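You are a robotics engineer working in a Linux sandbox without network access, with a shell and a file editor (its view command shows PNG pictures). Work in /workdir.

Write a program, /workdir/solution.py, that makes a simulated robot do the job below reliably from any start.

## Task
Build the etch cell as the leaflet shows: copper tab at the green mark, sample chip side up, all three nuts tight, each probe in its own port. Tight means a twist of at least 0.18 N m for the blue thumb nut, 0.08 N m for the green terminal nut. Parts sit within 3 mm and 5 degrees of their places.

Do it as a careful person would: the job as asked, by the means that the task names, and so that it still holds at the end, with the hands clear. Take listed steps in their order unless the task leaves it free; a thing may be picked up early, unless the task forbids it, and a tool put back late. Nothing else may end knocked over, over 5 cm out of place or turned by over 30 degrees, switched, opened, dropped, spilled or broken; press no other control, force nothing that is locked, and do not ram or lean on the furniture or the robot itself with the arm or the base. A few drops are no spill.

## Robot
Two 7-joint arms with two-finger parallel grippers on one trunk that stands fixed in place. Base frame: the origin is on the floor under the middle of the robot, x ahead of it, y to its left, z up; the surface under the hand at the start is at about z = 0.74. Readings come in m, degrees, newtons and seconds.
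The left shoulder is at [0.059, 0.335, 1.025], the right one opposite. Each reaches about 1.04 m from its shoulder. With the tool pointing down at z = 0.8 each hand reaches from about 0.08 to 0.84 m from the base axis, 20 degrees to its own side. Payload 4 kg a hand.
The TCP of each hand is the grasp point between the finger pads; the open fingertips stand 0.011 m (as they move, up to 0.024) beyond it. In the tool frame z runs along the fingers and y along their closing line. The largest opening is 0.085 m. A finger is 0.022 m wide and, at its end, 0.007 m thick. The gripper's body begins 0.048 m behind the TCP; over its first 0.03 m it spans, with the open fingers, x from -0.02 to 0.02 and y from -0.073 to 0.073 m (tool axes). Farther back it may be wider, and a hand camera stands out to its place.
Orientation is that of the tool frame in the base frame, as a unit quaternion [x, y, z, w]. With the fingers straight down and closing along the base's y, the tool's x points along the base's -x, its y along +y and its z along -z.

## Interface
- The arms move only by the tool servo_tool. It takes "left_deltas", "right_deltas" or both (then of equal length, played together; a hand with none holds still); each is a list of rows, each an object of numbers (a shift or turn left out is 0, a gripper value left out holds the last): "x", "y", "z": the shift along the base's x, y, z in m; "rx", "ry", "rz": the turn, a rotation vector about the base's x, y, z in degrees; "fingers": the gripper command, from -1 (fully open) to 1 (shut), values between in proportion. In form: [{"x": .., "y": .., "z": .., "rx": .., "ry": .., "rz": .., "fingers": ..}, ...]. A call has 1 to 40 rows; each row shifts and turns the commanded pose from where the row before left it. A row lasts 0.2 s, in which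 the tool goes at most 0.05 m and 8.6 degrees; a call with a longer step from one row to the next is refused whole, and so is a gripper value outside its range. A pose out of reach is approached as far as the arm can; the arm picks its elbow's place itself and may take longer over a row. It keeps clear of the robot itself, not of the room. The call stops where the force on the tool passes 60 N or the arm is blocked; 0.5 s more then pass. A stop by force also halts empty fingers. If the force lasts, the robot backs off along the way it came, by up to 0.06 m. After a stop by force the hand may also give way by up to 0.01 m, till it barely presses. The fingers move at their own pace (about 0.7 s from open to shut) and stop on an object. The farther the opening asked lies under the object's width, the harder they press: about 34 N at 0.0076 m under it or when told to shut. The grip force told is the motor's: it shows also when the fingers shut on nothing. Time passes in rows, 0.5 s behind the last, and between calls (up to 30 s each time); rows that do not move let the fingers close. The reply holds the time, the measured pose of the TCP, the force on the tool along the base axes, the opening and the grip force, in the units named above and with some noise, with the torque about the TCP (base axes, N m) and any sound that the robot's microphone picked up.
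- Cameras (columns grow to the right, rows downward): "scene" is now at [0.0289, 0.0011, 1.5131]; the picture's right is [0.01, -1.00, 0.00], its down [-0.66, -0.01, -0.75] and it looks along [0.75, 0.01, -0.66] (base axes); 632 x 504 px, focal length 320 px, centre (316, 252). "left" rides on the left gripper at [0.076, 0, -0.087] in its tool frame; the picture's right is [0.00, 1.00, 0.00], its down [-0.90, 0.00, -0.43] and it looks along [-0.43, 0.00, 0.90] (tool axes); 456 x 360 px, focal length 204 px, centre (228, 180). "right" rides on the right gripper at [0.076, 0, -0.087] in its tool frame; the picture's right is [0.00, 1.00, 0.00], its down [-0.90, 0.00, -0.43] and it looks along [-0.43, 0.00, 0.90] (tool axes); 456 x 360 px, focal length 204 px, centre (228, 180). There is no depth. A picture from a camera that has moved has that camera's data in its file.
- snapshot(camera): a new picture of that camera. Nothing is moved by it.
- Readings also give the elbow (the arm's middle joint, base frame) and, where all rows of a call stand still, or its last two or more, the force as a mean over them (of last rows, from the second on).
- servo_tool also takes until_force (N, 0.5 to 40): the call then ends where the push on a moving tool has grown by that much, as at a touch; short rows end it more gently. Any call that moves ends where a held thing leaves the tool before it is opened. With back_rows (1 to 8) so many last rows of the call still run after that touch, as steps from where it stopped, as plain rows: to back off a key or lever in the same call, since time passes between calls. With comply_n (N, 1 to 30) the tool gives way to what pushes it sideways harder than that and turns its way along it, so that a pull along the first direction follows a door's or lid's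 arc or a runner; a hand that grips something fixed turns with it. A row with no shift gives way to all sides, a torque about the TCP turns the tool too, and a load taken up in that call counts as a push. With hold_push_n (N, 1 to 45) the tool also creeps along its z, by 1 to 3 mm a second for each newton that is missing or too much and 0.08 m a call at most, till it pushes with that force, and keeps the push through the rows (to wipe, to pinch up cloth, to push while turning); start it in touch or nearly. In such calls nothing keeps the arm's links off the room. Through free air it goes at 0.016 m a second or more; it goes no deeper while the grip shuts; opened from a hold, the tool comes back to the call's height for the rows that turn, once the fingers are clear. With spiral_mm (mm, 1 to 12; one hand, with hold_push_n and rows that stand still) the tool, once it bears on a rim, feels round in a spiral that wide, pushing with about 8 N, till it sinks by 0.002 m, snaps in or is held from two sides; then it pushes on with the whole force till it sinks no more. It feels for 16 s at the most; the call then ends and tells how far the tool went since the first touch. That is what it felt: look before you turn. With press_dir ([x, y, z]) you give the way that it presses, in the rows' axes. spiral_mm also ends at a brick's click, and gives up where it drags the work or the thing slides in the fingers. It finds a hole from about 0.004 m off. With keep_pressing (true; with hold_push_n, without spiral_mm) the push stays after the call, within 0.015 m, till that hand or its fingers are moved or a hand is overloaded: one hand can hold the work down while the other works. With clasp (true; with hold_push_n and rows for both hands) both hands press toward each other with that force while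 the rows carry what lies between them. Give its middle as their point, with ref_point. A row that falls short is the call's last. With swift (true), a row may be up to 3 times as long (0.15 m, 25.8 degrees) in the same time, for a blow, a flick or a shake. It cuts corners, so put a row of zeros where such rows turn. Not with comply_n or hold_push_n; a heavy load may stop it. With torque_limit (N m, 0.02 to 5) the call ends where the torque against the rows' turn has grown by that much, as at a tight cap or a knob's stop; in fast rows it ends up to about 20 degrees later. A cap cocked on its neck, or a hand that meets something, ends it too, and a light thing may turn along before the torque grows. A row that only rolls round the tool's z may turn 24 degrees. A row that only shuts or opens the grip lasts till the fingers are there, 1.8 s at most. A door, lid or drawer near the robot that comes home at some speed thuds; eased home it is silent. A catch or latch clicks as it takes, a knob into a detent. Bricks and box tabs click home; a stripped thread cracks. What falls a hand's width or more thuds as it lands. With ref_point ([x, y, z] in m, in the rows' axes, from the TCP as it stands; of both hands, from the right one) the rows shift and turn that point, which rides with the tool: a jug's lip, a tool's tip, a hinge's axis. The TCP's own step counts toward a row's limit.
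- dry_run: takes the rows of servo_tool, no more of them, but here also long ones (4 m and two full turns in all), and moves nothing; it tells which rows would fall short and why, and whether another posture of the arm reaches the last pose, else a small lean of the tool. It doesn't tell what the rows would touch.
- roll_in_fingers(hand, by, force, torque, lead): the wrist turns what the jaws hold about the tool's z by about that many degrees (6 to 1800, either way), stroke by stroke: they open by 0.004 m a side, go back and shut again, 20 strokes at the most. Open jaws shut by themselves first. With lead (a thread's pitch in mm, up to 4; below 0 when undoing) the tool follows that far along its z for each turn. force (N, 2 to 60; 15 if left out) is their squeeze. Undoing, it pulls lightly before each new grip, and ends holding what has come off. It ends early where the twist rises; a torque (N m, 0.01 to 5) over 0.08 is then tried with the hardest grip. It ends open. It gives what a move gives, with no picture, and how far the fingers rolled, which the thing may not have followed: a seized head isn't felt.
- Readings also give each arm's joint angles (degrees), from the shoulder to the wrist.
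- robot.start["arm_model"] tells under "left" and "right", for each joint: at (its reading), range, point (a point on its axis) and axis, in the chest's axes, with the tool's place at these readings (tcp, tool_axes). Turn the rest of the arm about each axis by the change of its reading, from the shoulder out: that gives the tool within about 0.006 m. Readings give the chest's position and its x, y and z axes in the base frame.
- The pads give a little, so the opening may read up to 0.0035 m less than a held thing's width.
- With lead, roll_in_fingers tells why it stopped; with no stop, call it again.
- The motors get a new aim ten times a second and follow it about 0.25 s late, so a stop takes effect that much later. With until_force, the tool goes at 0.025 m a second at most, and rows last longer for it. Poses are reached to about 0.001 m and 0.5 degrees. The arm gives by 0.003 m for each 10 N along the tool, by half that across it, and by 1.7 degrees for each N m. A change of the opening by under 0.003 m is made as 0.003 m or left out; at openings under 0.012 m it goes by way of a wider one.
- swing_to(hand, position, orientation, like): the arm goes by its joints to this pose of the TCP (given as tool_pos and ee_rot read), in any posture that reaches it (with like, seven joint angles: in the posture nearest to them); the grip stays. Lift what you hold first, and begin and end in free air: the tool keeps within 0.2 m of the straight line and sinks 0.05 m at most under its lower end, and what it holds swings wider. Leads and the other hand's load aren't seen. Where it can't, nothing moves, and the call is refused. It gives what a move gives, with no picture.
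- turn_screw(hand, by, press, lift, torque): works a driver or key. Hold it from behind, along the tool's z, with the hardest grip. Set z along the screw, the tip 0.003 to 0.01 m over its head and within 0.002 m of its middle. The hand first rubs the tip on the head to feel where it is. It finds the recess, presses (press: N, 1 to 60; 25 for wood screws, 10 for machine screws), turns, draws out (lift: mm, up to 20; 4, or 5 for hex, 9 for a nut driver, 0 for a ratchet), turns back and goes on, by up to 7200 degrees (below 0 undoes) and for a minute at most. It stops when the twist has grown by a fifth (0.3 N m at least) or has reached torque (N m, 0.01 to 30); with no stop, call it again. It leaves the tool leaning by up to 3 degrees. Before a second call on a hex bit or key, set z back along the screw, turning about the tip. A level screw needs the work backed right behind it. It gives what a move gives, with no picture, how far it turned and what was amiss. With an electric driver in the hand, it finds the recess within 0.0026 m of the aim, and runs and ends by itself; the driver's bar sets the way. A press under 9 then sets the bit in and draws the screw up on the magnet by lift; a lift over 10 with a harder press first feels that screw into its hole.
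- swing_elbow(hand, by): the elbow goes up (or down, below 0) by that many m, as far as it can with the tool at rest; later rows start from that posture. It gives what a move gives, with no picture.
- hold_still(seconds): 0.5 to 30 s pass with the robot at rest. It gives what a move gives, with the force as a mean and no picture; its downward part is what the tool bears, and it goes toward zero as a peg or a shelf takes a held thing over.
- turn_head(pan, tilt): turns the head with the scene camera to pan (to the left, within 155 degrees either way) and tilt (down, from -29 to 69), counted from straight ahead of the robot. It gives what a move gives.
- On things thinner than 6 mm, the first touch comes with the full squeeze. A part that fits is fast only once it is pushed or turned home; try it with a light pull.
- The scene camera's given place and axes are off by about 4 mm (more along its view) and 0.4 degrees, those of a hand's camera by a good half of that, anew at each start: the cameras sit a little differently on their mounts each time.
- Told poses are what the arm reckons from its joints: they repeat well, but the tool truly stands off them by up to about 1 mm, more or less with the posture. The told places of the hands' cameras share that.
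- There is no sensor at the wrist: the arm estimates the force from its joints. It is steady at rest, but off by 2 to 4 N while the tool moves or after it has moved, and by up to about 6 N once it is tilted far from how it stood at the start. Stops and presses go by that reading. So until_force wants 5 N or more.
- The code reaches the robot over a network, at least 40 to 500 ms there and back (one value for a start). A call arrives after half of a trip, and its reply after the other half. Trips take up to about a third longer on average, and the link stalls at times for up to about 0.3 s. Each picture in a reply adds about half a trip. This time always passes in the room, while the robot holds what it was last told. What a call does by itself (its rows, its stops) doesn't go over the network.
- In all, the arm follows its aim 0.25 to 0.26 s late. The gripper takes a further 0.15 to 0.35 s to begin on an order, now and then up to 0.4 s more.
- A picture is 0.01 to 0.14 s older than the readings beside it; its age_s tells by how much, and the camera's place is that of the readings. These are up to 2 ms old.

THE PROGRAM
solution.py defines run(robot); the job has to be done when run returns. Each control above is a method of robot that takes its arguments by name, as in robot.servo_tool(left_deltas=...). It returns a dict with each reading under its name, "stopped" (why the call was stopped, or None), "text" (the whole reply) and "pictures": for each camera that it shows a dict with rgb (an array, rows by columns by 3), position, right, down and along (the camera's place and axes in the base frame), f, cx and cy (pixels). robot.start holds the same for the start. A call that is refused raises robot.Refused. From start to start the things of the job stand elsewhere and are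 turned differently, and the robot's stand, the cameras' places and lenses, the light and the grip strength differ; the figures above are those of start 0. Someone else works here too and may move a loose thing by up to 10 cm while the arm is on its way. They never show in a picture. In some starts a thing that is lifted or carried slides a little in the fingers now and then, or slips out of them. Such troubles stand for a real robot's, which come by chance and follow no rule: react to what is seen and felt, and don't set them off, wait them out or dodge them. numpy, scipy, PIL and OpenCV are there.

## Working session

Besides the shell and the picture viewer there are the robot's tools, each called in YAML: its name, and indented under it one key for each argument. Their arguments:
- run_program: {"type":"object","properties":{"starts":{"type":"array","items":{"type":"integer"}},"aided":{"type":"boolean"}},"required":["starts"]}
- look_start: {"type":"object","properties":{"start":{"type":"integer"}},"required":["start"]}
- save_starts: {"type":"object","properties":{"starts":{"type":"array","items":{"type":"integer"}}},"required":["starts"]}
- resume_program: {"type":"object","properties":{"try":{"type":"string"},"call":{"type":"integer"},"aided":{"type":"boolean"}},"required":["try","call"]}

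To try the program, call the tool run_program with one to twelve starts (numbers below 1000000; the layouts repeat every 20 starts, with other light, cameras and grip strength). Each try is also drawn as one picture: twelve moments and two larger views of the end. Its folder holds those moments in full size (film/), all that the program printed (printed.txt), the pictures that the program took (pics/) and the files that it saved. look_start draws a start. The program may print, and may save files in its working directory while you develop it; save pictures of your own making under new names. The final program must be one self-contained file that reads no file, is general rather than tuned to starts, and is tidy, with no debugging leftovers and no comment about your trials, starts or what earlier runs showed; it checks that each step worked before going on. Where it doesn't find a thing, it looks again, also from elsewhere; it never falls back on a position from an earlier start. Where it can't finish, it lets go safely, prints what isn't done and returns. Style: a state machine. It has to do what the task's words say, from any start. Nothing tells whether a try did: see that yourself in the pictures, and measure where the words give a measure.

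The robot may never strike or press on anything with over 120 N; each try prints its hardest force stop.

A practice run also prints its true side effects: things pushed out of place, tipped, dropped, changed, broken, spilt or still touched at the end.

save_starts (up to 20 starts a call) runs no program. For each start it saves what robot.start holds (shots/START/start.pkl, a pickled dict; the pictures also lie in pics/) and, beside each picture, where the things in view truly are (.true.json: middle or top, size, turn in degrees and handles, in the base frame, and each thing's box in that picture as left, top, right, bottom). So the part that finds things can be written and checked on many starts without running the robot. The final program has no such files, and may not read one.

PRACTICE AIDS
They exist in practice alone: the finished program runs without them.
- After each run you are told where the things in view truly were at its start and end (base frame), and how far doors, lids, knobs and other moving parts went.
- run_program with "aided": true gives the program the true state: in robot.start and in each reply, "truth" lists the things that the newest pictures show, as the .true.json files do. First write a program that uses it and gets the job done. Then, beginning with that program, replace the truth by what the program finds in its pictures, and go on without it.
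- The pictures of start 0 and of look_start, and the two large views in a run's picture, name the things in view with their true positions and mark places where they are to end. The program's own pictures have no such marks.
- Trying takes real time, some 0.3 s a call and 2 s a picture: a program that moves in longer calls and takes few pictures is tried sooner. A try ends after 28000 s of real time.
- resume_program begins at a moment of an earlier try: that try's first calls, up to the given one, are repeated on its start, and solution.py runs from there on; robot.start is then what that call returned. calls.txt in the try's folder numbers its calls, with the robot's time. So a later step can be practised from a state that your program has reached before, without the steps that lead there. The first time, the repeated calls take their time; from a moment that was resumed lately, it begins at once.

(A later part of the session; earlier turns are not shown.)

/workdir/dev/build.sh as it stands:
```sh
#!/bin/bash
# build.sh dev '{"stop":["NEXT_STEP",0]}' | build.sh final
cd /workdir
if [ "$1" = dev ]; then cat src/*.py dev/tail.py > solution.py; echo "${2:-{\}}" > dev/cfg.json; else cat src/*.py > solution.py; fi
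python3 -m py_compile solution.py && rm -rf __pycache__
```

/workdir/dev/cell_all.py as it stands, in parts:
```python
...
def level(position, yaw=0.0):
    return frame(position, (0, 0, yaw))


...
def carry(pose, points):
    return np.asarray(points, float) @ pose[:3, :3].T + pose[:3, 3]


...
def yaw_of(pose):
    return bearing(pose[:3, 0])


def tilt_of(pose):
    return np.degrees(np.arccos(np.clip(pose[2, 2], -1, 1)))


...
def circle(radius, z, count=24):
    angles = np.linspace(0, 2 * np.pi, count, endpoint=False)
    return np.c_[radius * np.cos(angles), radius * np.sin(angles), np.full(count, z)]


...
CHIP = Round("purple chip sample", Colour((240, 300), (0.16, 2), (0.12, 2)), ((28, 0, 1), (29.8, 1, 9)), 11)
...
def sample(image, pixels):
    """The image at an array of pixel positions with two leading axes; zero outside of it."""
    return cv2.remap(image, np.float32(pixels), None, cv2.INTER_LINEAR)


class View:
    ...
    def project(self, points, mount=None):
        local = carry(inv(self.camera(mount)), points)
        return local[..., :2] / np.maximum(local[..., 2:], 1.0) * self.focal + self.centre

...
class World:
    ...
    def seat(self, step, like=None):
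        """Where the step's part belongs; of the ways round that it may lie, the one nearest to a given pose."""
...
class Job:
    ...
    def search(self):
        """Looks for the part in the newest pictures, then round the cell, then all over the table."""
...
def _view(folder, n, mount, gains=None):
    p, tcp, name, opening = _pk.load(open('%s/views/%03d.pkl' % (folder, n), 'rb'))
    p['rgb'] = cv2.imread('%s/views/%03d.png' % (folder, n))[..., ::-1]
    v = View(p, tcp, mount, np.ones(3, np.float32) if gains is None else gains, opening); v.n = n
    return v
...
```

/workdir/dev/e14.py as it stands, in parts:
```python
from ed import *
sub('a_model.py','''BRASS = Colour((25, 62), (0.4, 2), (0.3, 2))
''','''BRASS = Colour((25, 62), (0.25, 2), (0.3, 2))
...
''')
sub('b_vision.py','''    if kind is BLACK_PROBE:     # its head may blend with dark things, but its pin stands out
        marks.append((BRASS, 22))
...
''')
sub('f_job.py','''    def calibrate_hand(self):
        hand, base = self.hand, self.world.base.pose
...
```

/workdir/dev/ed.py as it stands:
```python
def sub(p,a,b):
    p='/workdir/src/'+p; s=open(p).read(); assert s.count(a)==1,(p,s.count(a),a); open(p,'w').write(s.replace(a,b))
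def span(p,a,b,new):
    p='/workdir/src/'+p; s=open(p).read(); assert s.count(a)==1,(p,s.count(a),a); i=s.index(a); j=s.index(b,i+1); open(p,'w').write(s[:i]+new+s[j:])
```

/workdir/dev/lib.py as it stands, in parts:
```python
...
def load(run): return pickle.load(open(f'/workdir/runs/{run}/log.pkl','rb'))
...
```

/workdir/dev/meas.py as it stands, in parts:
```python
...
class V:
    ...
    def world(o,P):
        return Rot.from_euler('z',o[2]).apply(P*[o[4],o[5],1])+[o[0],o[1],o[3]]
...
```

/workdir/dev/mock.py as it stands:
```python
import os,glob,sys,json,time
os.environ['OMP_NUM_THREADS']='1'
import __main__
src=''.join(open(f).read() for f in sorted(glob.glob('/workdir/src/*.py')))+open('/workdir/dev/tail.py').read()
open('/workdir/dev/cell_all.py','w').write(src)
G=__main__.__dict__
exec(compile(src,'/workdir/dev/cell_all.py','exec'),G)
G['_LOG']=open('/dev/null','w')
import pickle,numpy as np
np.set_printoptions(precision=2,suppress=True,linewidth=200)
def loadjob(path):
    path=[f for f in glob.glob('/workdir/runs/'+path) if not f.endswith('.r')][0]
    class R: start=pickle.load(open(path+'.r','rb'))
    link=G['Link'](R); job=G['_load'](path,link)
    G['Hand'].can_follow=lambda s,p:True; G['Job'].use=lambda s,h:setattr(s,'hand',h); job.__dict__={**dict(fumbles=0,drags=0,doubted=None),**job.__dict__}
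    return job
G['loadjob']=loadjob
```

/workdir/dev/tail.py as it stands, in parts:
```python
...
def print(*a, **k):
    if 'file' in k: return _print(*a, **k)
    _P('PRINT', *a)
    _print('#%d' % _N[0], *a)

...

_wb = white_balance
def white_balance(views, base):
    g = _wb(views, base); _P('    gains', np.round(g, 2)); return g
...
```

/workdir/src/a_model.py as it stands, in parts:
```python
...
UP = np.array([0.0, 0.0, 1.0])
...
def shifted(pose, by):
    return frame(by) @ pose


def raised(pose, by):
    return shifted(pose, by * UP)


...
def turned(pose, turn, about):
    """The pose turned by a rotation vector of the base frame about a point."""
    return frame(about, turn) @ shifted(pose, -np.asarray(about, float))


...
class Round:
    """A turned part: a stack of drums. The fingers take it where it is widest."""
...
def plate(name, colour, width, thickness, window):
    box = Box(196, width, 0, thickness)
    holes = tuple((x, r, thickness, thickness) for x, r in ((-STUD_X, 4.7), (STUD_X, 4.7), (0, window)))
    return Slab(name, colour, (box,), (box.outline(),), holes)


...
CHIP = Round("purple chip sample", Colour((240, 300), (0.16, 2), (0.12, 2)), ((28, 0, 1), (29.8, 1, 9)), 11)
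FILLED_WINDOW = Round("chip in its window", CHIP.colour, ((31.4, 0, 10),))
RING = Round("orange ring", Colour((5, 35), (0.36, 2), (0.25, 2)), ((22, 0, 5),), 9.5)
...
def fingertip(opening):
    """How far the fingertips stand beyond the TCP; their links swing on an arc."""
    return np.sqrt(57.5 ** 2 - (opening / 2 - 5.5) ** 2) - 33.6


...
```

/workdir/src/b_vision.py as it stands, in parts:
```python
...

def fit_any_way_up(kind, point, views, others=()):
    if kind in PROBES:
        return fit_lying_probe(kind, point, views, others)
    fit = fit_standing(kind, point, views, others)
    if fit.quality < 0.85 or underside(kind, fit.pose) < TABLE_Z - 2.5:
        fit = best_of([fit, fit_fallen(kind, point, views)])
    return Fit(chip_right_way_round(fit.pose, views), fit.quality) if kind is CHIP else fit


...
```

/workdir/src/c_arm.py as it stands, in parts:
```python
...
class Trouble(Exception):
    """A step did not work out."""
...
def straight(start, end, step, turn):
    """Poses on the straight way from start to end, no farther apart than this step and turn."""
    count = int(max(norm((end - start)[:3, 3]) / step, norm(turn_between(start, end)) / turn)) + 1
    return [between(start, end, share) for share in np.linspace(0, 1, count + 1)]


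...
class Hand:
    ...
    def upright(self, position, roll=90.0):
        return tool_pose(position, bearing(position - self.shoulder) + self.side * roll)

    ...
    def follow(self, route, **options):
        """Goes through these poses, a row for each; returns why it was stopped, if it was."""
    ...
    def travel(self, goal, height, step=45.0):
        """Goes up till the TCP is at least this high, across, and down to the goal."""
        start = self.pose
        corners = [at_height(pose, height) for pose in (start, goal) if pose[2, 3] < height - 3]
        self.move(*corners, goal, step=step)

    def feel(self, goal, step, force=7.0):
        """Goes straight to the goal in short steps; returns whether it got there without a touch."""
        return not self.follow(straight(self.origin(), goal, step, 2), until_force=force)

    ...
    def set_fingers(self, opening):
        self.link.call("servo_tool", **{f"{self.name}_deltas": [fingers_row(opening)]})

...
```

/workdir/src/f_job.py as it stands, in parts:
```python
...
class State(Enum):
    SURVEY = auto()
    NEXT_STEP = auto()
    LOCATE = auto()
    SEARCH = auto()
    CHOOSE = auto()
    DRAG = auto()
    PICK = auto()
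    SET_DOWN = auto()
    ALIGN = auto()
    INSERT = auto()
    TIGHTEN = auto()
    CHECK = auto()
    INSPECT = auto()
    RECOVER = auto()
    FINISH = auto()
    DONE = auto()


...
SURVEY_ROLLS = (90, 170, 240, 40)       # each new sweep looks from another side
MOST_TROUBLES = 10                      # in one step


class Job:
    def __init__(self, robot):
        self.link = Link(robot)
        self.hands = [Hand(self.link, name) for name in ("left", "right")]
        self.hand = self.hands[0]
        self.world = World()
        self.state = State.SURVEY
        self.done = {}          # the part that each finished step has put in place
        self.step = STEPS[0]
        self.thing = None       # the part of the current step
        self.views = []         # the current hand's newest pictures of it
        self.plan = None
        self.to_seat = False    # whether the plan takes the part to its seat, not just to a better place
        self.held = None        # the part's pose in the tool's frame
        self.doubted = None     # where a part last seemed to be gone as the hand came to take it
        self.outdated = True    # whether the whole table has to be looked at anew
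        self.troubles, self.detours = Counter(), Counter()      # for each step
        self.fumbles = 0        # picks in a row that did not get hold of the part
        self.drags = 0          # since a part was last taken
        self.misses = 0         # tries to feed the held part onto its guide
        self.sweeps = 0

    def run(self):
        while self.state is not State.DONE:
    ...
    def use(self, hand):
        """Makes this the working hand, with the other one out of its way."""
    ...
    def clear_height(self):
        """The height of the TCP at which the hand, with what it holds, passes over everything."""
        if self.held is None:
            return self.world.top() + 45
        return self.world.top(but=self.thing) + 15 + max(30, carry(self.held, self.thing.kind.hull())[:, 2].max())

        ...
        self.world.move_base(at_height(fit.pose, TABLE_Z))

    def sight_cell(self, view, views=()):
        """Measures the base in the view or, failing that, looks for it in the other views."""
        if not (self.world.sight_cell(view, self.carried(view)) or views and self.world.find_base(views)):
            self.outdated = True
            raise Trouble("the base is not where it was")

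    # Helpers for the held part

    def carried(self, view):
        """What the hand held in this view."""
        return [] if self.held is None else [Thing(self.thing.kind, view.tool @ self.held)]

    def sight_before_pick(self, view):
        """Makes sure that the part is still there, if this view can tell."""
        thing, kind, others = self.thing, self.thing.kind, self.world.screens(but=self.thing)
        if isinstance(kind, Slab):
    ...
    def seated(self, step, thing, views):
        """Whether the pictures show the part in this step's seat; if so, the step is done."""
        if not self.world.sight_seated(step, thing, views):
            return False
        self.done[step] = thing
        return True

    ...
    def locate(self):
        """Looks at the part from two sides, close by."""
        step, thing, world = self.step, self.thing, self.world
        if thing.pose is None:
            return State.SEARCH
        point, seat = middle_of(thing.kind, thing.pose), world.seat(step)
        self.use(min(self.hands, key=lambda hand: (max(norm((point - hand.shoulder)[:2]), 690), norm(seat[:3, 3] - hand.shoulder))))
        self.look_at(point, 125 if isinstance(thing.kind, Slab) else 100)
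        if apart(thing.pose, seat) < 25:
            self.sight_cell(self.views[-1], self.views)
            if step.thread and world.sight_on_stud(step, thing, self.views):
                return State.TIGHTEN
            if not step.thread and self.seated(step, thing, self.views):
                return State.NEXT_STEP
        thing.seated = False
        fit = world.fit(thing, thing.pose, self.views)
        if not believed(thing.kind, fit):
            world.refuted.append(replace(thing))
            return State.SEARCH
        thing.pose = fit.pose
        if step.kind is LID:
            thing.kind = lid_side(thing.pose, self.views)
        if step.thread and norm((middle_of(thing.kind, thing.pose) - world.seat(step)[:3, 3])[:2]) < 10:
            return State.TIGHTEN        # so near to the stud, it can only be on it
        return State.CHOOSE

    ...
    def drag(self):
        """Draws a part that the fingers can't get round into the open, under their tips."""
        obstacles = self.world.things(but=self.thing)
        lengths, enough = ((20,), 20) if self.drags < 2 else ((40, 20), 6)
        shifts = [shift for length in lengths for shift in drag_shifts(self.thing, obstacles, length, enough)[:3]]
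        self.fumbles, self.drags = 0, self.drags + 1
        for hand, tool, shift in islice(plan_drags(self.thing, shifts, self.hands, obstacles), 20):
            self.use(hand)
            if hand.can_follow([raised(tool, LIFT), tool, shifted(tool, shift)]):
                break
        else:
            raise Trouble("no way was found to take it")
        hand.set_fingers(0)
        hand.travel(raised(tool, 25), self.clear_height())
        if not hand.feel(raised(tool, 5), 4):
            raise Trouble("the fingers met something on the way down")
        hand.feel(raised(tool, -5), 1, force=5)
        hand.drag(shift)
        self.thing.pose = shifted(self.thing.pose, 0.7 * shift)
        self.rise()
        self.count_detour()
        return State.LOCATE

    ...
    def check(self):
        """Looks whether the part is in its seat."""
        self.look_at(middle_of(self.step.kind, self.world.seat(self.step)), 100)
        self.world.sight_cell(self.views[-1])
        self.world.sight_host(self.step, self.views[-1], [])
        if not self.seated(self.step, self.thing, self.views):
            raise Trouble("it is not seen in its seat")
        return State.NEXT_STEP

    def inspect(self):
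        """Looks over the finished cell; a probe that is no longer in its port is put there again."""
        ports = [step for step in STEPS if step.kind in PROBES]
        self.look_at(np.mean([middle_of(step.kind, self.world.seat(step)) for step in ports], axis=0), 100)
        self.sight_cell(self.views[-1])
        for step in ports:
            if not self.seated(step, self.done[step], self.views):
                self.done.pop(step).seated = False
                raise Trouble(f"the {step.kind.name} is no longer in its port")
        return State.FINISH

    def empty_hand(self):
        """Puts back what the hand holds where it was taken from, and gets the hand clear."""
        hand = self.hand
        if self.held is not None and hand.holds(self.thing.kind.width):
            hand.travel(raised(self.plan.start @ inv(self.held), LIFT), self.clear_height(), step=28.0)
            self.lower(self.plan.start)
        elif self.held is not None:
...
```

View /workdir/pics/a.png

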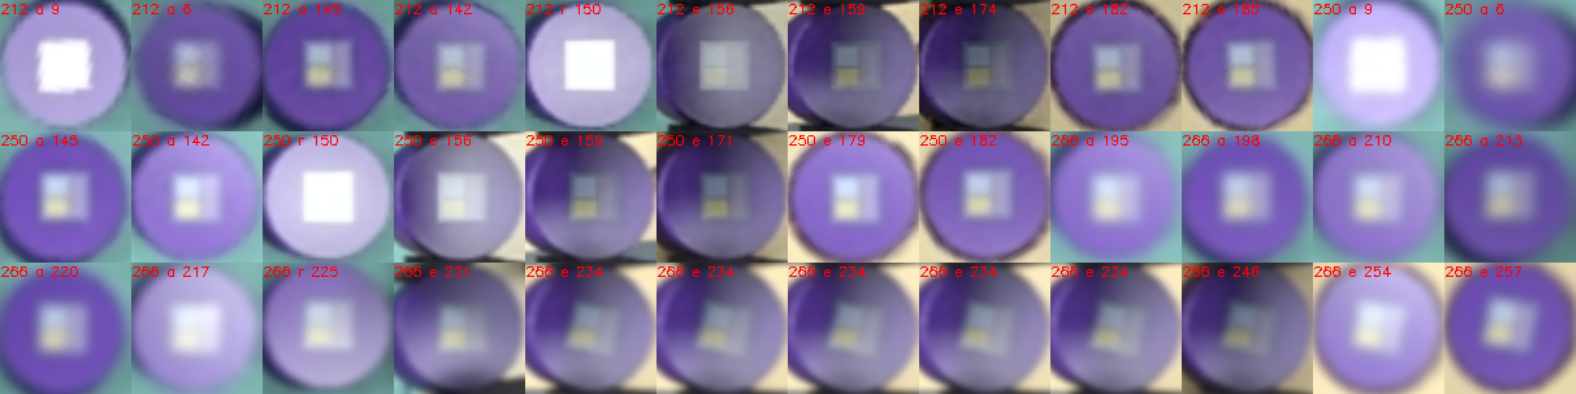

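```bash
cd /workdir/dev; cat ed.py; cat > t51.py <<'E'
import mock
from mock import *
import re
def chip_squared(pose, views):
    steps = np.arange(-11, 11.1, 0.5)
    x, y = np.meshgrid(steps, steps)
    face = carry(pose, np.dstack([x, y, np.full(x.shape, CHIP.height)]))
    tops = np.array([sample(view.rgb, view.project(face)) for view in views])
    slopes = (np.gradient(tops, axis=2) + 1j * np.gradient(tops, axis=1))[:, np.hypot(x, y) < 10.5]
    s=np.sum(abs(slopes) ** 2 * np.exp(4j * np.angle(slopes)))
    return pose @ level((0, 0, 0), np.degrees(np.angle(s)) / 4), abs(s)/np.sum(abs(slopes)**2)
def yellowness(pose, views):
    pad=circle(1.2,CHIP.height)+(-3,-3,0)
    return sum((sample(v.rgb, v.project(carry(pose,pad))[None])[0] @ (0.5,0.5,-1)).mean() for v in views)
rows=pickle.load(open('chips.pkl','rb'))
last=None; rng=np.random.default_rng(0)
for d,name,kind,ns,pose,q,hs,mounts,gains in rows:
    if d!=last:
        log=open(d+'/log.txt').read()
        ty=float(re.search(r'found plate tray \[.* y(\S+) ',log)[1]); by=float(re.search(r'found base \[.* y(\S+) ',log)[1])
        sys.stdout.write('\n%s tray %.1f base %.1f:'%(d[-12:],ty,by)); last=d
    vs=[_view(d,n,mounts[hs[n]],None if gains is None else gains[hs[n]]) for n in ns]
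    if tilt_of(pose)>30: sys.stdout.write(' [tilt]'); continue
    P=pose@level((0,0,0),rng.uniform(0,360))
    S,c=chip_squared(P,vs)
    opts=[S@level((0,0,0),t) for t in (0,90,180,270)]; ys=[yellowness(o,vs) for o in opts]
    o=opts[int(np.argmax(ys))]; ys=sorted(ys)
    sys.stdout.write(' %s%d:%.1f(%.0f)'%(name[0] if kind!='chip in its window' else 'W',len(ns),yaw_of(o),ys[-1]-ys[-2]))
E
python3 t51.py
```

```text
def sub(p,a,b):
    p='/workdir/src/'+p; s=open(p).read(); assert s.count(a)==1,(p,s.count(a),a); open(p,'w').write(s.replace(a,b))
def span(p,a,b,new):
    p='/workdir/src/'+p; s=open(p).read(); assert s.count(a)==1,(p,s.count(a),a); i=s.index(a); j=s.index(b,i+1); open(p,'w').write(s[:i]+new+s[j:])

/031_start80 tray -90.0 base -90.5: a2:-92.2(32) a2:-90.2(92) r1:-91.0(1) e1:-90.7(14) e1:-79.0(27) e1:-77.8(30) W2:-75.6(66)
/031_start83 tray -93.4 base -90.1: a2:-93.8(111) r1:-93.7(77) e1:-92.8(59) e1:-110.4(50) e1:-109.5(48) W2:-109.9(115)
/031_start84 tray -90.0 base -93.3: a2:-90.9(85) r1:-89.9(60) e1:-88.7(47) e1:-106.1(42) e1:-108.0(36) W2:-105.8(99)
/031_start86 tray -90.7 base -89.9: a2:-89.9(94) r1:-0.2(0) e1:-89.7(14) e1:-92.2(20) e1:-91.5(22) W2:-89.3(67)
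/031_start88 tray -90.1 base -94.0: a2:-90.3(23) a2:-90.2(103) r1:179.9(0) e1:-89.3(16) e1:-79.2(30) e1:-79.2(30) W2:-76.0(64)
/031_start89 tray -86.4 base -89.2: a2:-86.1(26) a2:-86.2(90) r1:-176.1(0) e1:-86.7(13) e1:-88.5(23) e1:-88.0(23) W2:-82.9(62)
/031_start90 tray -90.3 base -85.2: a2:-92.8(19) a2:-90.4(87) r1:178.5(0) e1:-0.5(0) e1:-95.1(22) e1:-90.8(34) W2:-90.2(75)
/031_start91 tray -86.4 base -90.7: a2:-86.1(45) a2:-85.7(93) a2:-86.5(89) e1:-86.5(18) e1:-79.5(22) e1:-79.4(23) W2:-69.0(49)
/031_start92 tray -90.0 base -86.1: a2:-91.8(30) a2:-90.8(96) r1:-89.1(1) e1:-89.6(12) e1:-93.0(19) e1:-91.3(26) W2:-89.4(82)
/031_start94 tray -94.3 base -90.6: a2:-94.6(31) a2:-93.4(98) r1:174.9(0) e1:-94.1(18) e1:-95.6(27) e1:-94.4(25) W2:-97.9(79)
/031_start99 tray -90.1 base -93.6: a2:-90.0(22) a2:-90.1(101) r1:179.9(0) e1:-90.3(14) e1:-89.8(25) e1:-89.9(29) W2:-90.2(39)
038_start212 tray -90.0 base -86.0: a2:-91.0(31) a2:-89.5(90) r1:89.7(0) e1:-89.7(15) e1:-89.1(29) e1:-88.8(28) W2:-89.1(61)
038_start213 tray -89.9 base -94.4: a2:-90.6(100) r1:179.1(0) e1:-90.6(17) e1:-89.9(31) e1:-90.1(33) W2:-90.5(36)
038_start214 tray -94.3 base -90.6: a2:-94.4(36) a2:-94.3(102) r1:-3.5(0) e1:-93.5(5) e1:-97.5(26) e1:-96.5(29) W2:-95.3(104)
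038_start231 tray -86.3 base -90.8: a2:-86.7(27) a2:-86.4(77) r1:-86.7(0) e1:-86.7(5) e1:-79.4(19) e1:-80.0(17) W2:-70.3(72)
038_start250 tray -90.5 base -85.0: a2:-90.2(21) a2:-90.2(105) r1:1.6(0) e1:-90.7(18) e1:-93.2(28) e1:-90.8(31) W2:-89.6(68)
038_start257 tray -91.4 base -84.9: a2:-91.9(88) a2:-91.4(101) a2:-91.6(109) a2:-91.7(108) r1:-90.5(68) e1:-91.7(65) e1:-106.7(56) e1:-107.5(50) W2:-102.5(128)
038_start263 tray -93.5 base -90.2: a2:-94.0(104) r1:-93.0(63) e1:-95.3(55) e1:-108.8(44) e1:-105.7(37) W2:-111.5(88)
038_start264 tray -90.0 base -93.5: a2:-90.0(72) r1:-89.8(48) e1:-90.9(41) e1:-106.2(35) e1:-106.4(31) W2:-105.5(82)
038_start265 tray -87.3 base -95.2: a2:-87.8(48) a2:-87.8(90) r1:-88.7(62) e1:-87.9(52) e1:-103.4(45) e1:-103.5(43) W2:-101.1(97)
038_start266 tray -90.2 base -90.0: a2:-90.3(91) a2:-91.4(82) a2:-90.8(75) r1:-91.6(21) e1:-92.2(22) e1:-108.1(13) e1:-108.1(18) e1:-107.8(16) e1:-107.9(19) e1:-107.8(12) e1:-107.0(24) W2:-100.9(69)
038_start268 tray -90.0 base -93.9: a2:-91.0(36) a2:-90.0(98) r1:-179.9(0) e1:-90.8(10) e1:-81.6(23) e1:-80.6(24) W2:-74.9(41)
038_start279 tray -90.1 base -93.6: a2:-90.4(21) a2:-89.7(107) r1:90.7(0) e1:-90.4(25) e1:-92.6(30) e1:-91.0(33) W2:-87.6(50)
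```

```bash
cd /workdir/dev; sed -n '/def follow/,/def stroke/p' ../src/c_arm.py; sed -n 30,46p ../src/c_arm.py
```

```text
    def follow(self, route, **options):
        """Goes through these poses, a row for each; returns why it was stopped, if it was."""
        rows, self.aim, self.parked = rows_between(route), None, False
        for first in range(0, len(rows), 40):
            stopped = self.link.call("servo_tool", **{f"{self.name}_deltas": rows[first:first + 40]}, **options)["stopped"]
            if stopped:
                return stopped
        self.aim = route[-1]
        return None

    def move(self, *goals, step=45.0):
        """Goes through free air by way of these poses."""
        route = [self.origin()]
        for goal in goals:
            route += self.path(route[-1], goal, step)
        stopped = self.follow(route)
        if stopped or norm(self.pose[:3, 3] - route[-1][:3, 3]) > 5:
            raise Trouble(f"the {self.name} hand did not get where it was sent: {stopped or 'it fell short'}")

    def travel(self, goal, height, step=45.0):
        """Goes up till the TCP is at least this high, across, and down to the goal."""
        start = self.pose
        corners = [at_height(pose, height) for pose in (start, goal) if pose[2, 3] < height - 3]
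        self.move(*corners, goal, step=step)

    def feel(self, goal, step, force=7.0):
        """Goes straight to the goal in short steps; returns whether it got there without a touch."""
        return not self.follow(straight(self.origin(), goal, step, 2), until_force=force)

    def drag(self, shift):
        """Presses a little on what the fingertips touch, and moves sideways."""
        start = self.pose
        self.follow([start, *straight(raised(start, -1.5), shifted(raised(start, -2), shift), 2, 2)], until_force=20)

    def set_fingers(self, opening):
        self.link.call("servo_tool", **{f"{self.name}_deltas": [fingers_row(opening)]})

    def stroke(self, start, by, width, thread):


def rows_between(poses):
    return [dict(zip(("x", "y", "z", "rx", "ry", "rz"),
                     map(float, (*(end[:3, 3] - start[:3, 3]) / 1000, *turn_between(start, end)))))
            for start, end in zip(poses, poses[1:])]


def straight(start, end, step, turn):
    """Poses on the straight way from start to end, no farther apart than this step and turn."""
    count = int(max(norm((end - start)[:3, 3]) / step, norm(turn_between(start, end)) / turn)) + 1
    return [between(start, end, share) for share in np.linspace(0, 1, count + 1)]


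def fingers_row(opening):
    return {"fingers": float(np.clip(1 - 2 * opening / WIDEST, -1, 1))}
```

```bash
cd /workdir/dev; cat > e15.py <<'E'
from ed import *
sub('a_model.py','''FILLED_WINDOW = Round(''','''YELLOW_PAD = (-3, -3, 0)                    # on the square chip, from the middle of the sample's face
FILLED_WINDOW = Round(''')
sub('b_vision.py','''def fit_any_way_up(''','''def chip_turn(pose, views):
    """By what angle the square chip is turned against this upright pose of the sample."""
    def yellowness(turn):
        pad = carry(pose @ level((0, 0, 0), turn), circle(1.2, CHIP.height) + YELLOW_PAD)
        return sum(np.mean(sample(view.rgb, view.project(pad)[None]) @ (1, 1, -2)) for view in views)

    x, y = np.meshgrid(*[np.linspace(-11, 11, 45)] * 2)
    face = carry(pose, np.dstack([x, y, np.full(x.shape, CHIP.height)]))
    tops = np.array([sample(view.rgb, view.project(face)) for view in views])
    slopes = (np.gradient(tops, axis=2) + 1j * np.gradient(tops, axis=1))[:, np.hypot(x, y) < 10.5]
    # The edges tell the turn up to a right angle, and the yellow pad tells the rest.
    turn = np.angle(np.sum(abs(slopes) ** 2 * np.exp(4j * np.angle(slopes))), deg=True) / 4
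    return max((turn + way for way in (0, 90, -90, -np.copysign(180, turn))), key=yellowness)


def fit_any_way_up(''')
span('c_arm.py','    def drag(self, shift):','    def set_fingers','''    def drag(self, shift=(0, 0, 0), turn=0.0):
        """Presses a little on what the fingertips touch, and moves sideways or turns on the spot."""
        start = self.pose
        end = shifted(turned(raised(start, -2), turn * UP, start[:3, 3]), shift)
        self.follow([start, *straight(raised(start, -1.5), end, 2, 2)], until_force=20)

''')
sub('f_job.py','''    CHECK = auto()
''','''    CHECK = auto()
    SQUARE_UP = auto()
''')
sub('f_job.py','''        self.sweeps = 0

''','''        self.twists = 0         # tries to turn the sample in its window
        self.sweeps = 0

''')
sub('f_job.py','''            if not step.thread and self.seated(step, thing, self.views):
                return State.NEXT_STEP
''','''            if not step.thread and self.seated(step, thing, self.views):
                return State.SQUARE_UP if step.kind is CHIP else State.NEXT_STEP
''')
sub('f_job.py','''        hand.set_fingers(0)
        hand.travel(raised(tool, 25), self.clear_height())
        if not hand.feel(raised(tool, 5), 4):
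            raise Trouble("the fingers met something on the way down")
        hand.feel(raised(tool, -5), 1, force=5)
        hand.drag(shift)
''','''        self.touch(tool)
        hand.drag(shift)
''')
sub('f_job.py','''    # Helpers for the held part
''','''    def touch(self, tool):
        """Sets the shut fingertips down on a part, with the tool near this pose."""
        self.hand.set_fingers(0)
        self.hand.travel(raised(tool, 25), self.clear_height())
        if not self.hand.feel(raised(tool, 5), 4):
            raise Trouble("the fingers met something on the way down")
        self.hand.feel(raised(tool, -5), 1, force=5)

    # Helpers for the held part
''')
sub('f_job.py','''            raise Trouble("it is not seen in its seat")
        return State.NEXT_STEP
''','''            raise Trouble("it is not seen in its seat")
        return State.SQUARE_UP if self.step.kind is CHIP else State.NEXT_STEP

    def square_up(self):
        """Turns the sample in its window, under the fingertips, if its chip does not lie square to the plate."""
        pose = level(self.thing.pose[:3, 3], yaw_of(self.world.seat(self.step)))
        askew = chip_turn(pose, self.views)
        if abs(askew) < 3:
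            return State.NEXT_STEP
        if self.twists == MOST_TWISTS:
            print(f"{CHIP.name}: it stays turned by {abs(askew):.0f} degrees")
            return State.NEXT_STEP
        self.twists += 1
        del self.done[self.step]
        point = carry(pose, (FILLED_WINDOW.height + fingertip(0)) * UP)
        self.use(min(self.hands, key=lambda hand: norm(point - hand.shoulder)))
        self.touch(self.hand.upright(point, 140 + self.hand.side * askew / 2))
        self.hand.drag(turn=-askew)
        return State.CHECK
''')
sub('f_job.py','''MOST_TROUBLES = 10                      # in one step
''','''MOST_TROUBLES = 10                      # in one step
MOST_TWISTS = 5
''')
E
python3 e15.py
cat >> tail.py <<'E'
E
python3 - <<'E'
p='/workdir/dev/tail.py'; s=open(p).read()
s=s.replace("_wb = white_balance\n","""_ct = chip_turn
def chip_turn(pose, views):
    t = _ct(pose, views); print('chip_turn %.1f' % t); return t
_wb = white_balance
""")
open(p,'w').write(s)
E
./build.sh dev '{"stop":["NEXT_STEP",3]}'
```

```text
(no output)
```

run_program:
  starts: [231,268,264,263,257,266,90,80]
  aided: true

```text
start 231: the program ran to its end; ended at 347 s after 198 calls; force stops 0; side effects: none; picture: runs/044_start231/film.png
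truly, at the start (base frame, m): etch cell base middle [0.642, -0.025, 0.779], turned -91.0 degrees; copper contact plate middle [0.564, 0.257, 0.765], turned -86.0 degrees; beige sample plate middle [0.664, 0.264, 0.761], turned -86.0 degrees; purple chip sample middle [0.523, 0.174, 0.753], turned -86.0 degrees; black seal plate middle [0.742, 0.269, 0.758], turned -86.0 degrees; white cell body middle [0.685, -0.295, 0.775], turned -90.0 degrees; orange spacer ring middle [0.528, -0.251, 0.75], turned -157.0 degrees; orange spacer ring middle [0.6, -0.379, 0.75], turned -90.0 degrees; grey cell lid middle [0.595, -0.233, 0.756], turned -90.0 degrees; red counter electrode middle [0.762, -0.317, 0.787], turned -90.0 degrees; blue reference electrode middle [0.762, -0.229, 0.787], turned -90.0 degrees; black heat probe middle [0.762, -0.361, 0.787], turned -90.0 degrees; yellow gas tube middle [0.762, -0.273, 0.787], turned -90.0 degrees; blue thumb nut middle [0.479, -0.266, 0.75], turned 56.0 degrees; blue thumb nut middle [0.508, -0.383, 0.756], turned 102.0 degrees; green terminal nut middle [0.496, 0.258, 0.756], turned 0.0 degrees
truly, at the end (base frame, m): etch cell base middle [0.642, -0.025, 0.779], turned -91.0 degrees; copper contact plate middle [0.618, -0.025, 0.77], turned -91.0 degrees; beige sample plate middle [0.643, -0.024, 0.771], turned -91.0 degrees; purple chip sample middle [0.643, -0.025, 0.771], turned -89.0 degrees; black seal plate middle [0.742, 0.269, 0.758], turned -86.0 degrees; white cell body middle [0.685, -0.295, 0.775], turned -90.0 degrees; orange spacer ring middle [0.528, -0.251, 0.75], turned -157.0 degrees; orange spacer ring middle [0.6, -0.379, 0.75], turned -90.0 degrees; grey cell lid middle [0.595, -0.233, 0.756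], turned -90.0 degrees; red counter electrode middle [0.762, -0.317, 0.787], turned -90.0 degrees; black heat probe middle [0.762, -0.361, 0.787], turned -90.0 degrees; blue thumb nut middle [0.479, -0.266, 0.75], turned 56.0 degrees; blue thumb nut middle [0.508, -0.383, 0.756], turned 102.0 degrees; green terminal nut middle [0.496, 0.258, 0.756], turned 0.0 degrees; etch cell leaflet middle [0.922, -0.054, 0.873], turned -90.0 degrees; plate parts board middle [0.633, 0.262, 0.748], turned -86.0 degrees
#185 chip_turn 20.9
#198 chip_turn 2.0
steps done 3 calls 198 real 428 cpu 35 MB 149

start 268: the program ran to its end; ended at 460 s after 231 calls; force stops 0; side effects: none; picture: runs/044_start268/film.png
truly, at the start (base frame, m): etch cell base middle [0.639, -0.025, 0.779], turned -94.0 degrees; copper contact plate middle [0.571, 0.235, 0.765], turned -90.0 degrees; beige sample plate middle [0.672, 0.235, 0.761], turned -90.0 degrees; purple chip sample middle [0.525, 0.155, 0.753], turned -90.0 degrees; black seal plate middle [0.75, 0.235, 0.758], turned -90.0 degrees; white cell body middle [0.685, -0.295, 0.775], turned -90.0 degrees; orange spacer ring middle [0.6, -0.326, 0.75], turned 32.0 degrees; grey cell lid middle [0.595, -0.233, 0.756], turned -90.0 degrees; red counter electrode middle [0.762, -0.317, 0.787], turned -90.0 degrees; blue reference electrode middle [0.762, -0.229, 0.787], turned -90.0 degrees; black heat probe middle [0.762, -0.361, 0.787], turned -90.0 degrees; yellow gas tube middle [0.762, -0.273, 0.787], turned -90.0 degrees; blue thumb nut middle [0.528, -0.369, 0.756], turned 2.0 degrees; blue thumb nut middle [0.576, -0.398, 0.756], turned -78.0 degrees; green terminal nut middle [0.48, 0.306, 0.75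], turned 81.0 degrees; plate parts board middle [0.64, 0.235, 0.748], turned -90.0 degrees
truly, at the end (base frame, m): etch cell base middle [0.639, -0.025, 0.779], turned -94.0 degrees; copper contact plate middle [0.615, -0.023, 0.77], turned -94.0 degrees; beige sample plate middle [0.64, -0.024, 0.771], turned -94.0 degrees; purple chip sample middle [0.64, -0.024, 0.771], turned -93.0 degrees; black seal plate middle [0.75, 0.235, 0.758], turned -90.0 degrees; white cell body middle [0.685, -0.295, 0.775], turned -90.0 degrees; grey cell lid middle [0.595, -0.233, 0.756], turned -90.0 degrees; blue thumb nut middle [0.528, -0.369, 0.756], turned 2.0 degrees; blue thumb nut middle [0.576, -0.398, 0.756], turned -78.0 degrees; green terminal nut middle [0.48, 0.306, 0.75], turned 81.0 degrees; etch cell leaflet middle [0.913, 0.017, 0.873], turned -87.0 degrees; plate parts board middle [0.64, 0.235, 0.748], turned -90.0 degrees; probe parts board middle [0.64, -0.295, 0.767], turned -90.0 degrees
#179 chip_turn 19.3
#192 chip_turn 9.5
#205 chip_turn 5.5
#218 chip_turn 3.4
#231 chip_turn 0.6
steps done 3 calls 231 real 527 cpu 36 MB 149

start 264: the program ran to its end; ended at 359 s after 194 calls; force stops 0; side effects: none; picture: runs/044_start264/film.png
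truly, at the start (base frame, m): etch cell base middle [0.644, 0.017, 0.779], turned -93.0 degrees; copper contact plate middle [0.571, 0.285, 0.765], turned -90.0 degrees; beige sample plate middle [0.672, 0.285, 0.761], turned -90.0 degrees; purple chip sample middle [0.525, 0.205, 0.753], turned -90.0 degrees; black seal plate middle [0.75, 0.285, 0.758], turned -90.0 degrees; white cell body middle [0.685, -0.245, 0.775], turned -90.0 degrees; orange spacer ring middle [0.526, -0.225, 0.75], turned -12.0 degrees; orange spacer ring middle [0.605, -0.342, 0.75], turned -146.0 degrees; grey cell lid middle [0.595, -0.183, 0.756], turned -90.0 degrees; red counter electrode middle [0.762, -0.267, 0.787], turned -90.0 degrees; blue reference electrode middle [0.762, -0.179, 0.787], turned -90.0 degrees; black heat probe middle [0.762, -0.311, 0.787], turned -90.0 degrees; yellow gas tube middle [0.762, -0.223, 0.787], turned -90.0 degrees; blue thumb nut middle [0.532, -0.302, 0.756], turned -175.0 degrees; blue thumb nut middle [0.511, -0.351, 0.756], turned 54.0 degrees; green terminal nut middle [0.687, 0.431, 0.75], turned 4.0 degrees
truly, at the end (base frame, m): etch cell base middle [0.644, 0.017, 0.779], turned -93.0 degrees; copper contact plate middle [0.621, 0.019, 0.771], turned -93.0 degrees; beige sample plate middle [0.645, 0.017, 0.771], turned -93.0 degrees; purple chip sample middle [0.644, 0.016, 0.771], turned -93.0 degrees; black seal plate middle [0.75, 0.285, 0.758], turned -90.0 degrees; white cell body middle [0.685, -0.245, 0.775], turned -90.0 degrees; orange spacer ring middle [0.526, -0.225, 0.75], turned -12.0 degrees; grey cell lid middle [0.595, -0.183, 0.756], turned -90.0 degrees; blue thumb nut middle [0.532, -0.302, 0.756], turned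 -175.0 degrees; blue thumb nut middle [0.511, -0.351, 0.756], turned 54.0 degrees; green terminal nut middle [0.687, 0.431, 0.75], turned 4.0 degrees; etch cell leaflet middle [0.91, 0.02, 0.873], turned -90.0 degrees; probe parts board middle [0.64, -0.245, 0.767], turned -90.0 degrees; plate parts board middle [0.64, 0.285, 0.748], turned -90.0 degrees
#181 chip_turn -14.4
#194 chip_turn -0.0
steps done 3 calls 194 real 481 cpu 50 MB 149

start 263: the program ran to its end; ended at 382 s after 189 calls; force stops 0; side effects: none; picture: runs/044_start263/film.png
truly, at the start (base frame, m): etch cell base middle [0.654, -0.038, 0.779], turned -90.0 degrees; copper contact plate middle [0.572, 0.272, 0.765], turned -93.0 degrees; beige sample plate middle [0.673, 0.266, 0.761], turned -93.0 degrees; purple chip sample middle [0.521, 0.195, 0.753], turned -93.0 degrees; black seal plate middle [0.751, 0.261, 0.758], turned -93.0 degrees; white cell body middle [0.685, -0.295, 0.775], turned -90.0 degrees; orange spacer ring middle [0.487, -0.427, 0.742], turned -122.0 degrees; orange spacer ring middle [0.615, -0.367, 0.75], turned 125.0 degrees; grey cell lid middle [0.595, -0.233, 0.756], turned -90.0 degrees; red counter electrode middle [0.762, -0.317, 0.787], turned -90.0 degrees; blue reference electrode middle [0.762, -0.229, 0.787], turned -90.0 degrees; black heat probe middle [0.762, -0.361, 0.787], turned -90.0 degrees; yellow gas tube middle [0.762, -0.273, 0.787], turned -90.0 degrees; blue thumb nut middle [0.526, -0.276, 0.756], turned 67.0 degrees; blue thumb nut middle [0.535, -0.381, 0.756], turned 90.0 degrees; green terminal nut middle [0.531, 0.355, 0.756], turned 87.0 degrees
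truly, at the end (base frame, m): etch cell base middle [0.654, -0.038, 0.779], turned -90.0 degrees; copper contact plate middle [0.631, -0.038, 0.77], turned -90.0 degrees; beige sample plate middle [0.655, -0.038, 0.771], turned -90.0 degrees; purple chip sample middle [0.655, -0.038, 0.771], turned -92.0 degrees; black seal plate middle [0.751, 0.261, 0.758], turned -93.0 degrees; white cell body middle [0.685, -0.295, 0.775], turned -90.0 degrees; grey cell lid middle [0.595, -0.233, 0.756], turned -90.0 degrees; blue thumb nut middle [0.526, -0.276, 0.756], turned 67.0 degrees; blue thumb nut middle [0.535, -0.381, 0.756], turned 90.0 degrees; green terminal nut middle [0.531, 0.355, 0.756], turned 87.0 degrees; etch cell leaflet middle [0.916, -0.03, 0.873], turned -90.0 degrees; probe parts board middle [0.64, -0.295, 0.767], turned -90.0 degrees; plate parts board middle [0.641, 0.268, 0.748], turned -93.0 degrees
#175 chip_turn -19.4
#189 chip_turn -1.2
steps done 3 calls 189 real 460 cpu 37 MB 151

start 257: the program ran to its end; ended at 376 s after 221 calls; force stops 0; side effects: none; picture: runs/044_start257/film.png
truly, at the start (base frame, m): etch cell base middle [0.659, 0.073, 0.779], turned -85.0 degrees; copper contact plate middle [0.571, 0.349, 0.765], turned -91.0 degrees; beige sample plate middle [0.672, 0.346, 0.761], turned -91.0 degrees; purple chip sample middle [0.523, 0.27, 0.753], turned -91.0 degrees; black seal plate middle [0.75, 0.345, 0.758], turned -91.0 degrees; white cell body middle [0.685, -0.195, 0.775], turned -90.0 degrees; orange spacer ring middle [0.764, -0.292, 0.75], turned -132.0 degrees; orange spacer ring middle [0.627, -0.218, 0.75], turned -40.0 degrees; grey cell lid middle [0.595, -0.133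, 0.756], turned -90.0 degrees; red counter electrode middle [0.762, -0.217, 0.787], turned -90.0 degrees; blue reference electrode middle [0.762, -0.129, 0.787], turned -90.0 degrees; black heat probe middle [0.762, -0.261, 0.787], turned -90.0 degrees; yellow gas tube middle [0.762, -0.173, 0.787], turned -90.0 degrees; blue thumb nut middle [0.517, -0.194, 0.756], turned -176.0 degrees; blue thumb nut middle [0.535, -0.281, 0.756], turned 90.0 degrees; green terminal nut middle [0.527, 0.43, 0.756], turned 89.0 degrees
truly, at the end (base frame, m): etch cell base middle [0.659, 0.073, 0.779], turned -85.0 degrees; copper contact plate middle [0.635, 0.071, 0.77], turned -85.0 degrees; beige sample plate middle [0.659, 0.073, 0.771], turned -85.0 degrees; purple chip sample middle [0.658, 0.073, 0.771], turned -85.0 degrees; black seal plate middle [0.75, 0.345, 0.758], turned -91.0 degrees; white cell body middle [0.685, -0.195, 0.775], turned -90.0 degrees; orange spacer ring middle [0.627, -0.218, 0.75], turned -40.0 degrees; grey cell lid middle [0.595, -0.133, 0.756], turned -90.0 degrees; red counter electrode middle [0.762, -0.217, 0.787], turned -90.0 degrees; blue reference electrode middle [0.762, -0.129, 0.787], turned -90.0 degrees; black heat probe middle [0.762, -0.261, 0.787], turned -90.0 degrees; yellow gas tube middle [0.762, -0.173, 0.787], turned -90.0 degrees; blue thumb nut middle [0.517, -0.194, 0.756], turned -176.0 degrees; blue thumb nut middle [0.535, -0.281, 0.756], turned 90.0 degrees; green terminal nut middle [0.527, 0.43, 0.756], turned 89.0 degrees; etch cell leaflet middle [0.908, 0.075, 0.873], turned -89.0 degrees
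#195 chip_turn -18.1
#208 chip_turn -3.7
#221 chip_turn -0.2
steps done 3 calls 221 real 519 cpu 61 MB 149

start 266: the program ran to its end; ended at 398 s after 215 calls; force stops 0; side effects: none; picture: runs/044_start266/film.png
truly, at the start (base frame, m): etch cell base middle [0.668, -0.092, 0.779], turned -90.0 degrees; copper contact plate middle [0.553, 0.298, 0.761], turned 98.0 degrees; beige sample plate middle [0.672, 0.185, 0.761], turned -90.0 degrees; purple chip sample middle [0.525, 0.105, 0.753], turned -90.0 degrees; black seal plate middle [0.75, 0.185, 0.758], turned -90.0 degrees; white cell body middle [0.685, -0.345, 0.775], turned -90.0 degrees; orange spacer ring middle [0.6, -0.373, 0.75], turned -90.0 degrees; orange spacer ring middle [0.6, -0.429, 0.75], turned -90.0 degrees; grey cell lid middle [0.595, -0.283, 0.756], turned -90.0 degrees; red counter electrode middle [0.762, -0.367, 0.787], turned -90.0 degrees; blue reference electrode middle [0.762, -0.279, 0.787], turned -90.0 degrees; black heat probe middle [0.762, -0.411, 0.787], turned -90.0 degrees; yellow gas tube middle [0.762, -0.323, 0.787], turned -90.0 degrees; blue thumb nut middle [0.515, -0.336, 0.756], turned 99.0 degrees; blue thumb nut middle [0.613, -0.527, 0.748], turned -94.0 degrees; green terminal nut middle [0.813, 0.155, 0.75], turned 78.0 degrees
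truly, at the end (base frame, m): etch cell base middle [0.668, -0.092, 0.779], turned -90.0 degrees; copper contact plate middle [0.644, -0.092, 0.77], turned -90.0 degrees; beige sample plate middle [0.668, -0.092, 0.771], turned -90.0 degrees; purple chip sample middle [0.668, -0.093, 0.771], turned -90.0 degrees; black seal plate middle [0.75, 0.185, 0.758], turned -90.0 degrees; white cell body middle [0.685, -0.345, 0.775], turned -90.0 degrees; grey cell lid middle [0.595, -0.283, 0.756], turned -90.0 degrees; blue thumb nut middle [0.515, -0.336, 0.756], turned 99.0 degrees; blue thumb nut middle [0.613, -0.527, 0.748], turned -94.0 degrees; etch cell leaflet middle [0.92, -0.109, 0.873], turned -91.0 degrees; probe parts board middle [0.64, -0.345, 0.767], turned -90.0 degrees; plate parts board middle [0.64, 0.185, 0.748], turned -90.0 degrees
#215 chip_turn -0.6
steps done 3 calls 215 real 514 cpu 54 MB 149

start 90: the program ran to its end; ended at 341 s after 189 calls; force stops 0; side effects: none; picture: runs/044_start90/film.png
truly, at the start (base frame, m): etch cell base middle [0.687, -0.033, 0.779], turned -85.0 degrees; copper contact plate middle [0.483, 0.213, 0.76], turned 0.0 degrees; beige sample plate middle [0.672, 0.235, 0.761], turned -90.0 degrees; purple chip sample middle [0.525, 0.155, 0.753], turned -90.0 degrees; black seal plate middle [0.75, 0.235, 0.758], turned -90.0 degrees; white cell body middle [0.685, -0.295, 0.775], turned -90.0 degrees; orange spacer ring middle [0.76, -0.394, 0.75], turned 8.0 degrees; orange spacer ring middle [0.534, -0.24, 0.75], turned -158.0 degrees; grey cell lid middle [0.595, -0.233, 0.756], turned -90.0 degrees; red counter electrode middle [0.762, -0.317, 0.787], turned -90.0 degrees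; blue reference electrode middle [0.762, -0.229, 0.787], turned -90.0 degrees; black heat probe middle [0.762, -0.361, 0.787], turned -90.0 degrees; yellow gas tube middle [0.762, -0.273, 0.787], turned -90.0 degrees; blue thumb nut middle [0.594, -0.329, 0.756], turned 46.0 degrees; blue thumb nut middle [0.507, -0.371, 0.756], turned -142.0 degrees; green terminal nut middle [0.493, 0.384, 0.75], turned -171.0 degrees
truly, at the end (base frame, m): etch cell base middle [0.687, -0.033, 0.779], turned -85.0 degrees; copper contact plate middle [0.663, -0.035, 0.77], turned -85.0 degrees; beige sample plate middle [0.687, -0.033, 0.771], turned -85.0 degrees; purple chip sample middle [0.687, -0.033, 0.771], turned -86.0 degrees; black seal plate middle [0.75, 0.235, 0.758], turned -90.0 degrees; white cell body middle [0.685, -0.295, 0.775], turned -90.0 degrees; orange spacer ring middle [0.534, -0.24, 0.75], turned -158.0 degrees; grey cell lid middle [0.595, -0.233, 0.756], turned -90.0 degrees; blue thumb nut middle [0.594, -0.329, 0.756], turned 46.0 degrees; blue thumb nut middle [0.507, -0.371, 0.756], turned -142.0 degrees; green terminal nut middle [0.493, 0.384, 0.75], turned -171.0 degrees; etch cell leaflet middle [0.909, 0.016, 0.873], turned -91.0 degrees; plate parts board middle [0.64, 0.235, 0.748], turned -90.0 degrees; probe parts board middle [0.64, -0.295, 0.767], turned -90.0 degrees
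#176 chip_turn -4.9
#189 chip_turn -0.2
steps done 3 calls 189 real 390 cpu 38 MB 149

start 80: the program ran to its end; ended at 510 s after 259 calls; force stops 0; side effects: none; picture: runs/044_start80/film.png
truly, at the start (base frame, m): etch cell base middle [0.64, -0.029, 0.779], turned -91.0 degrees; copper contact plate middle [0.571, 0.235, 0.765], turned -90.0 degrees; beige sample plate middle [0.672, 0.235, 0.761], turned -90.0 degrees; purple chip sample middle [0.525, 0.155, 0.753], turned -90.0 degrees; black seal plate middle [0.75, 0.235, 0.758], turned -90.0 degrees; white cell body middle [0.685, -0.295, 0.775], turned -90.0 degrees; orange spacer ring middle [0.597, -0.332, 0.75], turned -105.0 degrees; orange spacer ring middle [0.6, -0.379, 0.75], turned -90.0 degrees; grey cell lid middle [0.595, -0.233, 0.756], turned -90.0 degrees; red counter electrode middle [0.762, -0.317, 0.787], turned -90.0 degrees; blue reference electrode middle [0.762, -0.229, 0.787], turned -90.0 degrees; black heat probe middle [0.762, -0.361, 0.787], turned -90.0 degrees; yellow gas tube middle [0.762, -0.273, 0.787], turned -90.0 degrees; blue thumb nut middle [0.507, -0.273, 0.756], turned 14.0 degrees; blue thumb nut middle [0.535, -0.381, 0.756], turned 90.0 degrees; green terminal nut middle [0.48, 0.326, 0.75], turned -164.0 degrees
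truly, at the end (base frame, m): etch cell base middle [0.64, -0.029, 0.779], turned -91.0 degrees; copper contact plate middle [0.616, -0.028, 0.77], turned -90.0 degrees; beige sample plate middle [0.641, -0.029, 0.771], turned -91.0 degrees; purple chip sample middle [0.641, -0.029, 0.771], turned -93.0 degrees; black seal plate middle [0.75, 0.235, 0.758], turned -90.0 degrees; white cell body middle [0.685, -0.295, 0.775], turned -90.0 degrees; orange spacer ring middle [0.597, -0.332, 0.75], turned -105.0 degrees; orange spacer ring middle [0.6, -0.379, 0.75], turned -90.0 degrees; grey cell lid middle [0.595, -0.233, 0.756], turned -90.0 degrees; red counter electrode middle [0.762, -0.317, 0.787], turned -90.0 degrees; blue reference electrode middle [0.762, -0.229, 0.787], turned -90.0 degrees; black heat probe middle [0.762, -0.361, 0.787], turned -90.0 degrees; yellow gas tube middle [0.762, -0.273, 0.787], turned -90.0 degrees; blue thumb nut middle [0.507, -0.273, 0.756], turned 14.0 degrees; blue thumb nut middle [0.535, -0.381, 0.756], turned 90.0 degrees; green terminal nut middle [0.48, 0.326, 0.75], turned -164.0 degrees
#114 beige sample plate: the left hand did not get where it was sent: stopped in row 5 (left hand): the held thing left the tool; the commanded pose is now the measured one
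#173 purple chip sample: the right hand did not get where it was sent: stopped in row 6 (right hand): the held thing left the tool; the commanded pose is now the measured one
#220 chip_turn -36.6
#233 chip_turn -9.3
#246 chip_turn -3.2
#259 chip_turn -2.0
steps done 3 calls 259 real 576 cpu 37 MB 149
```

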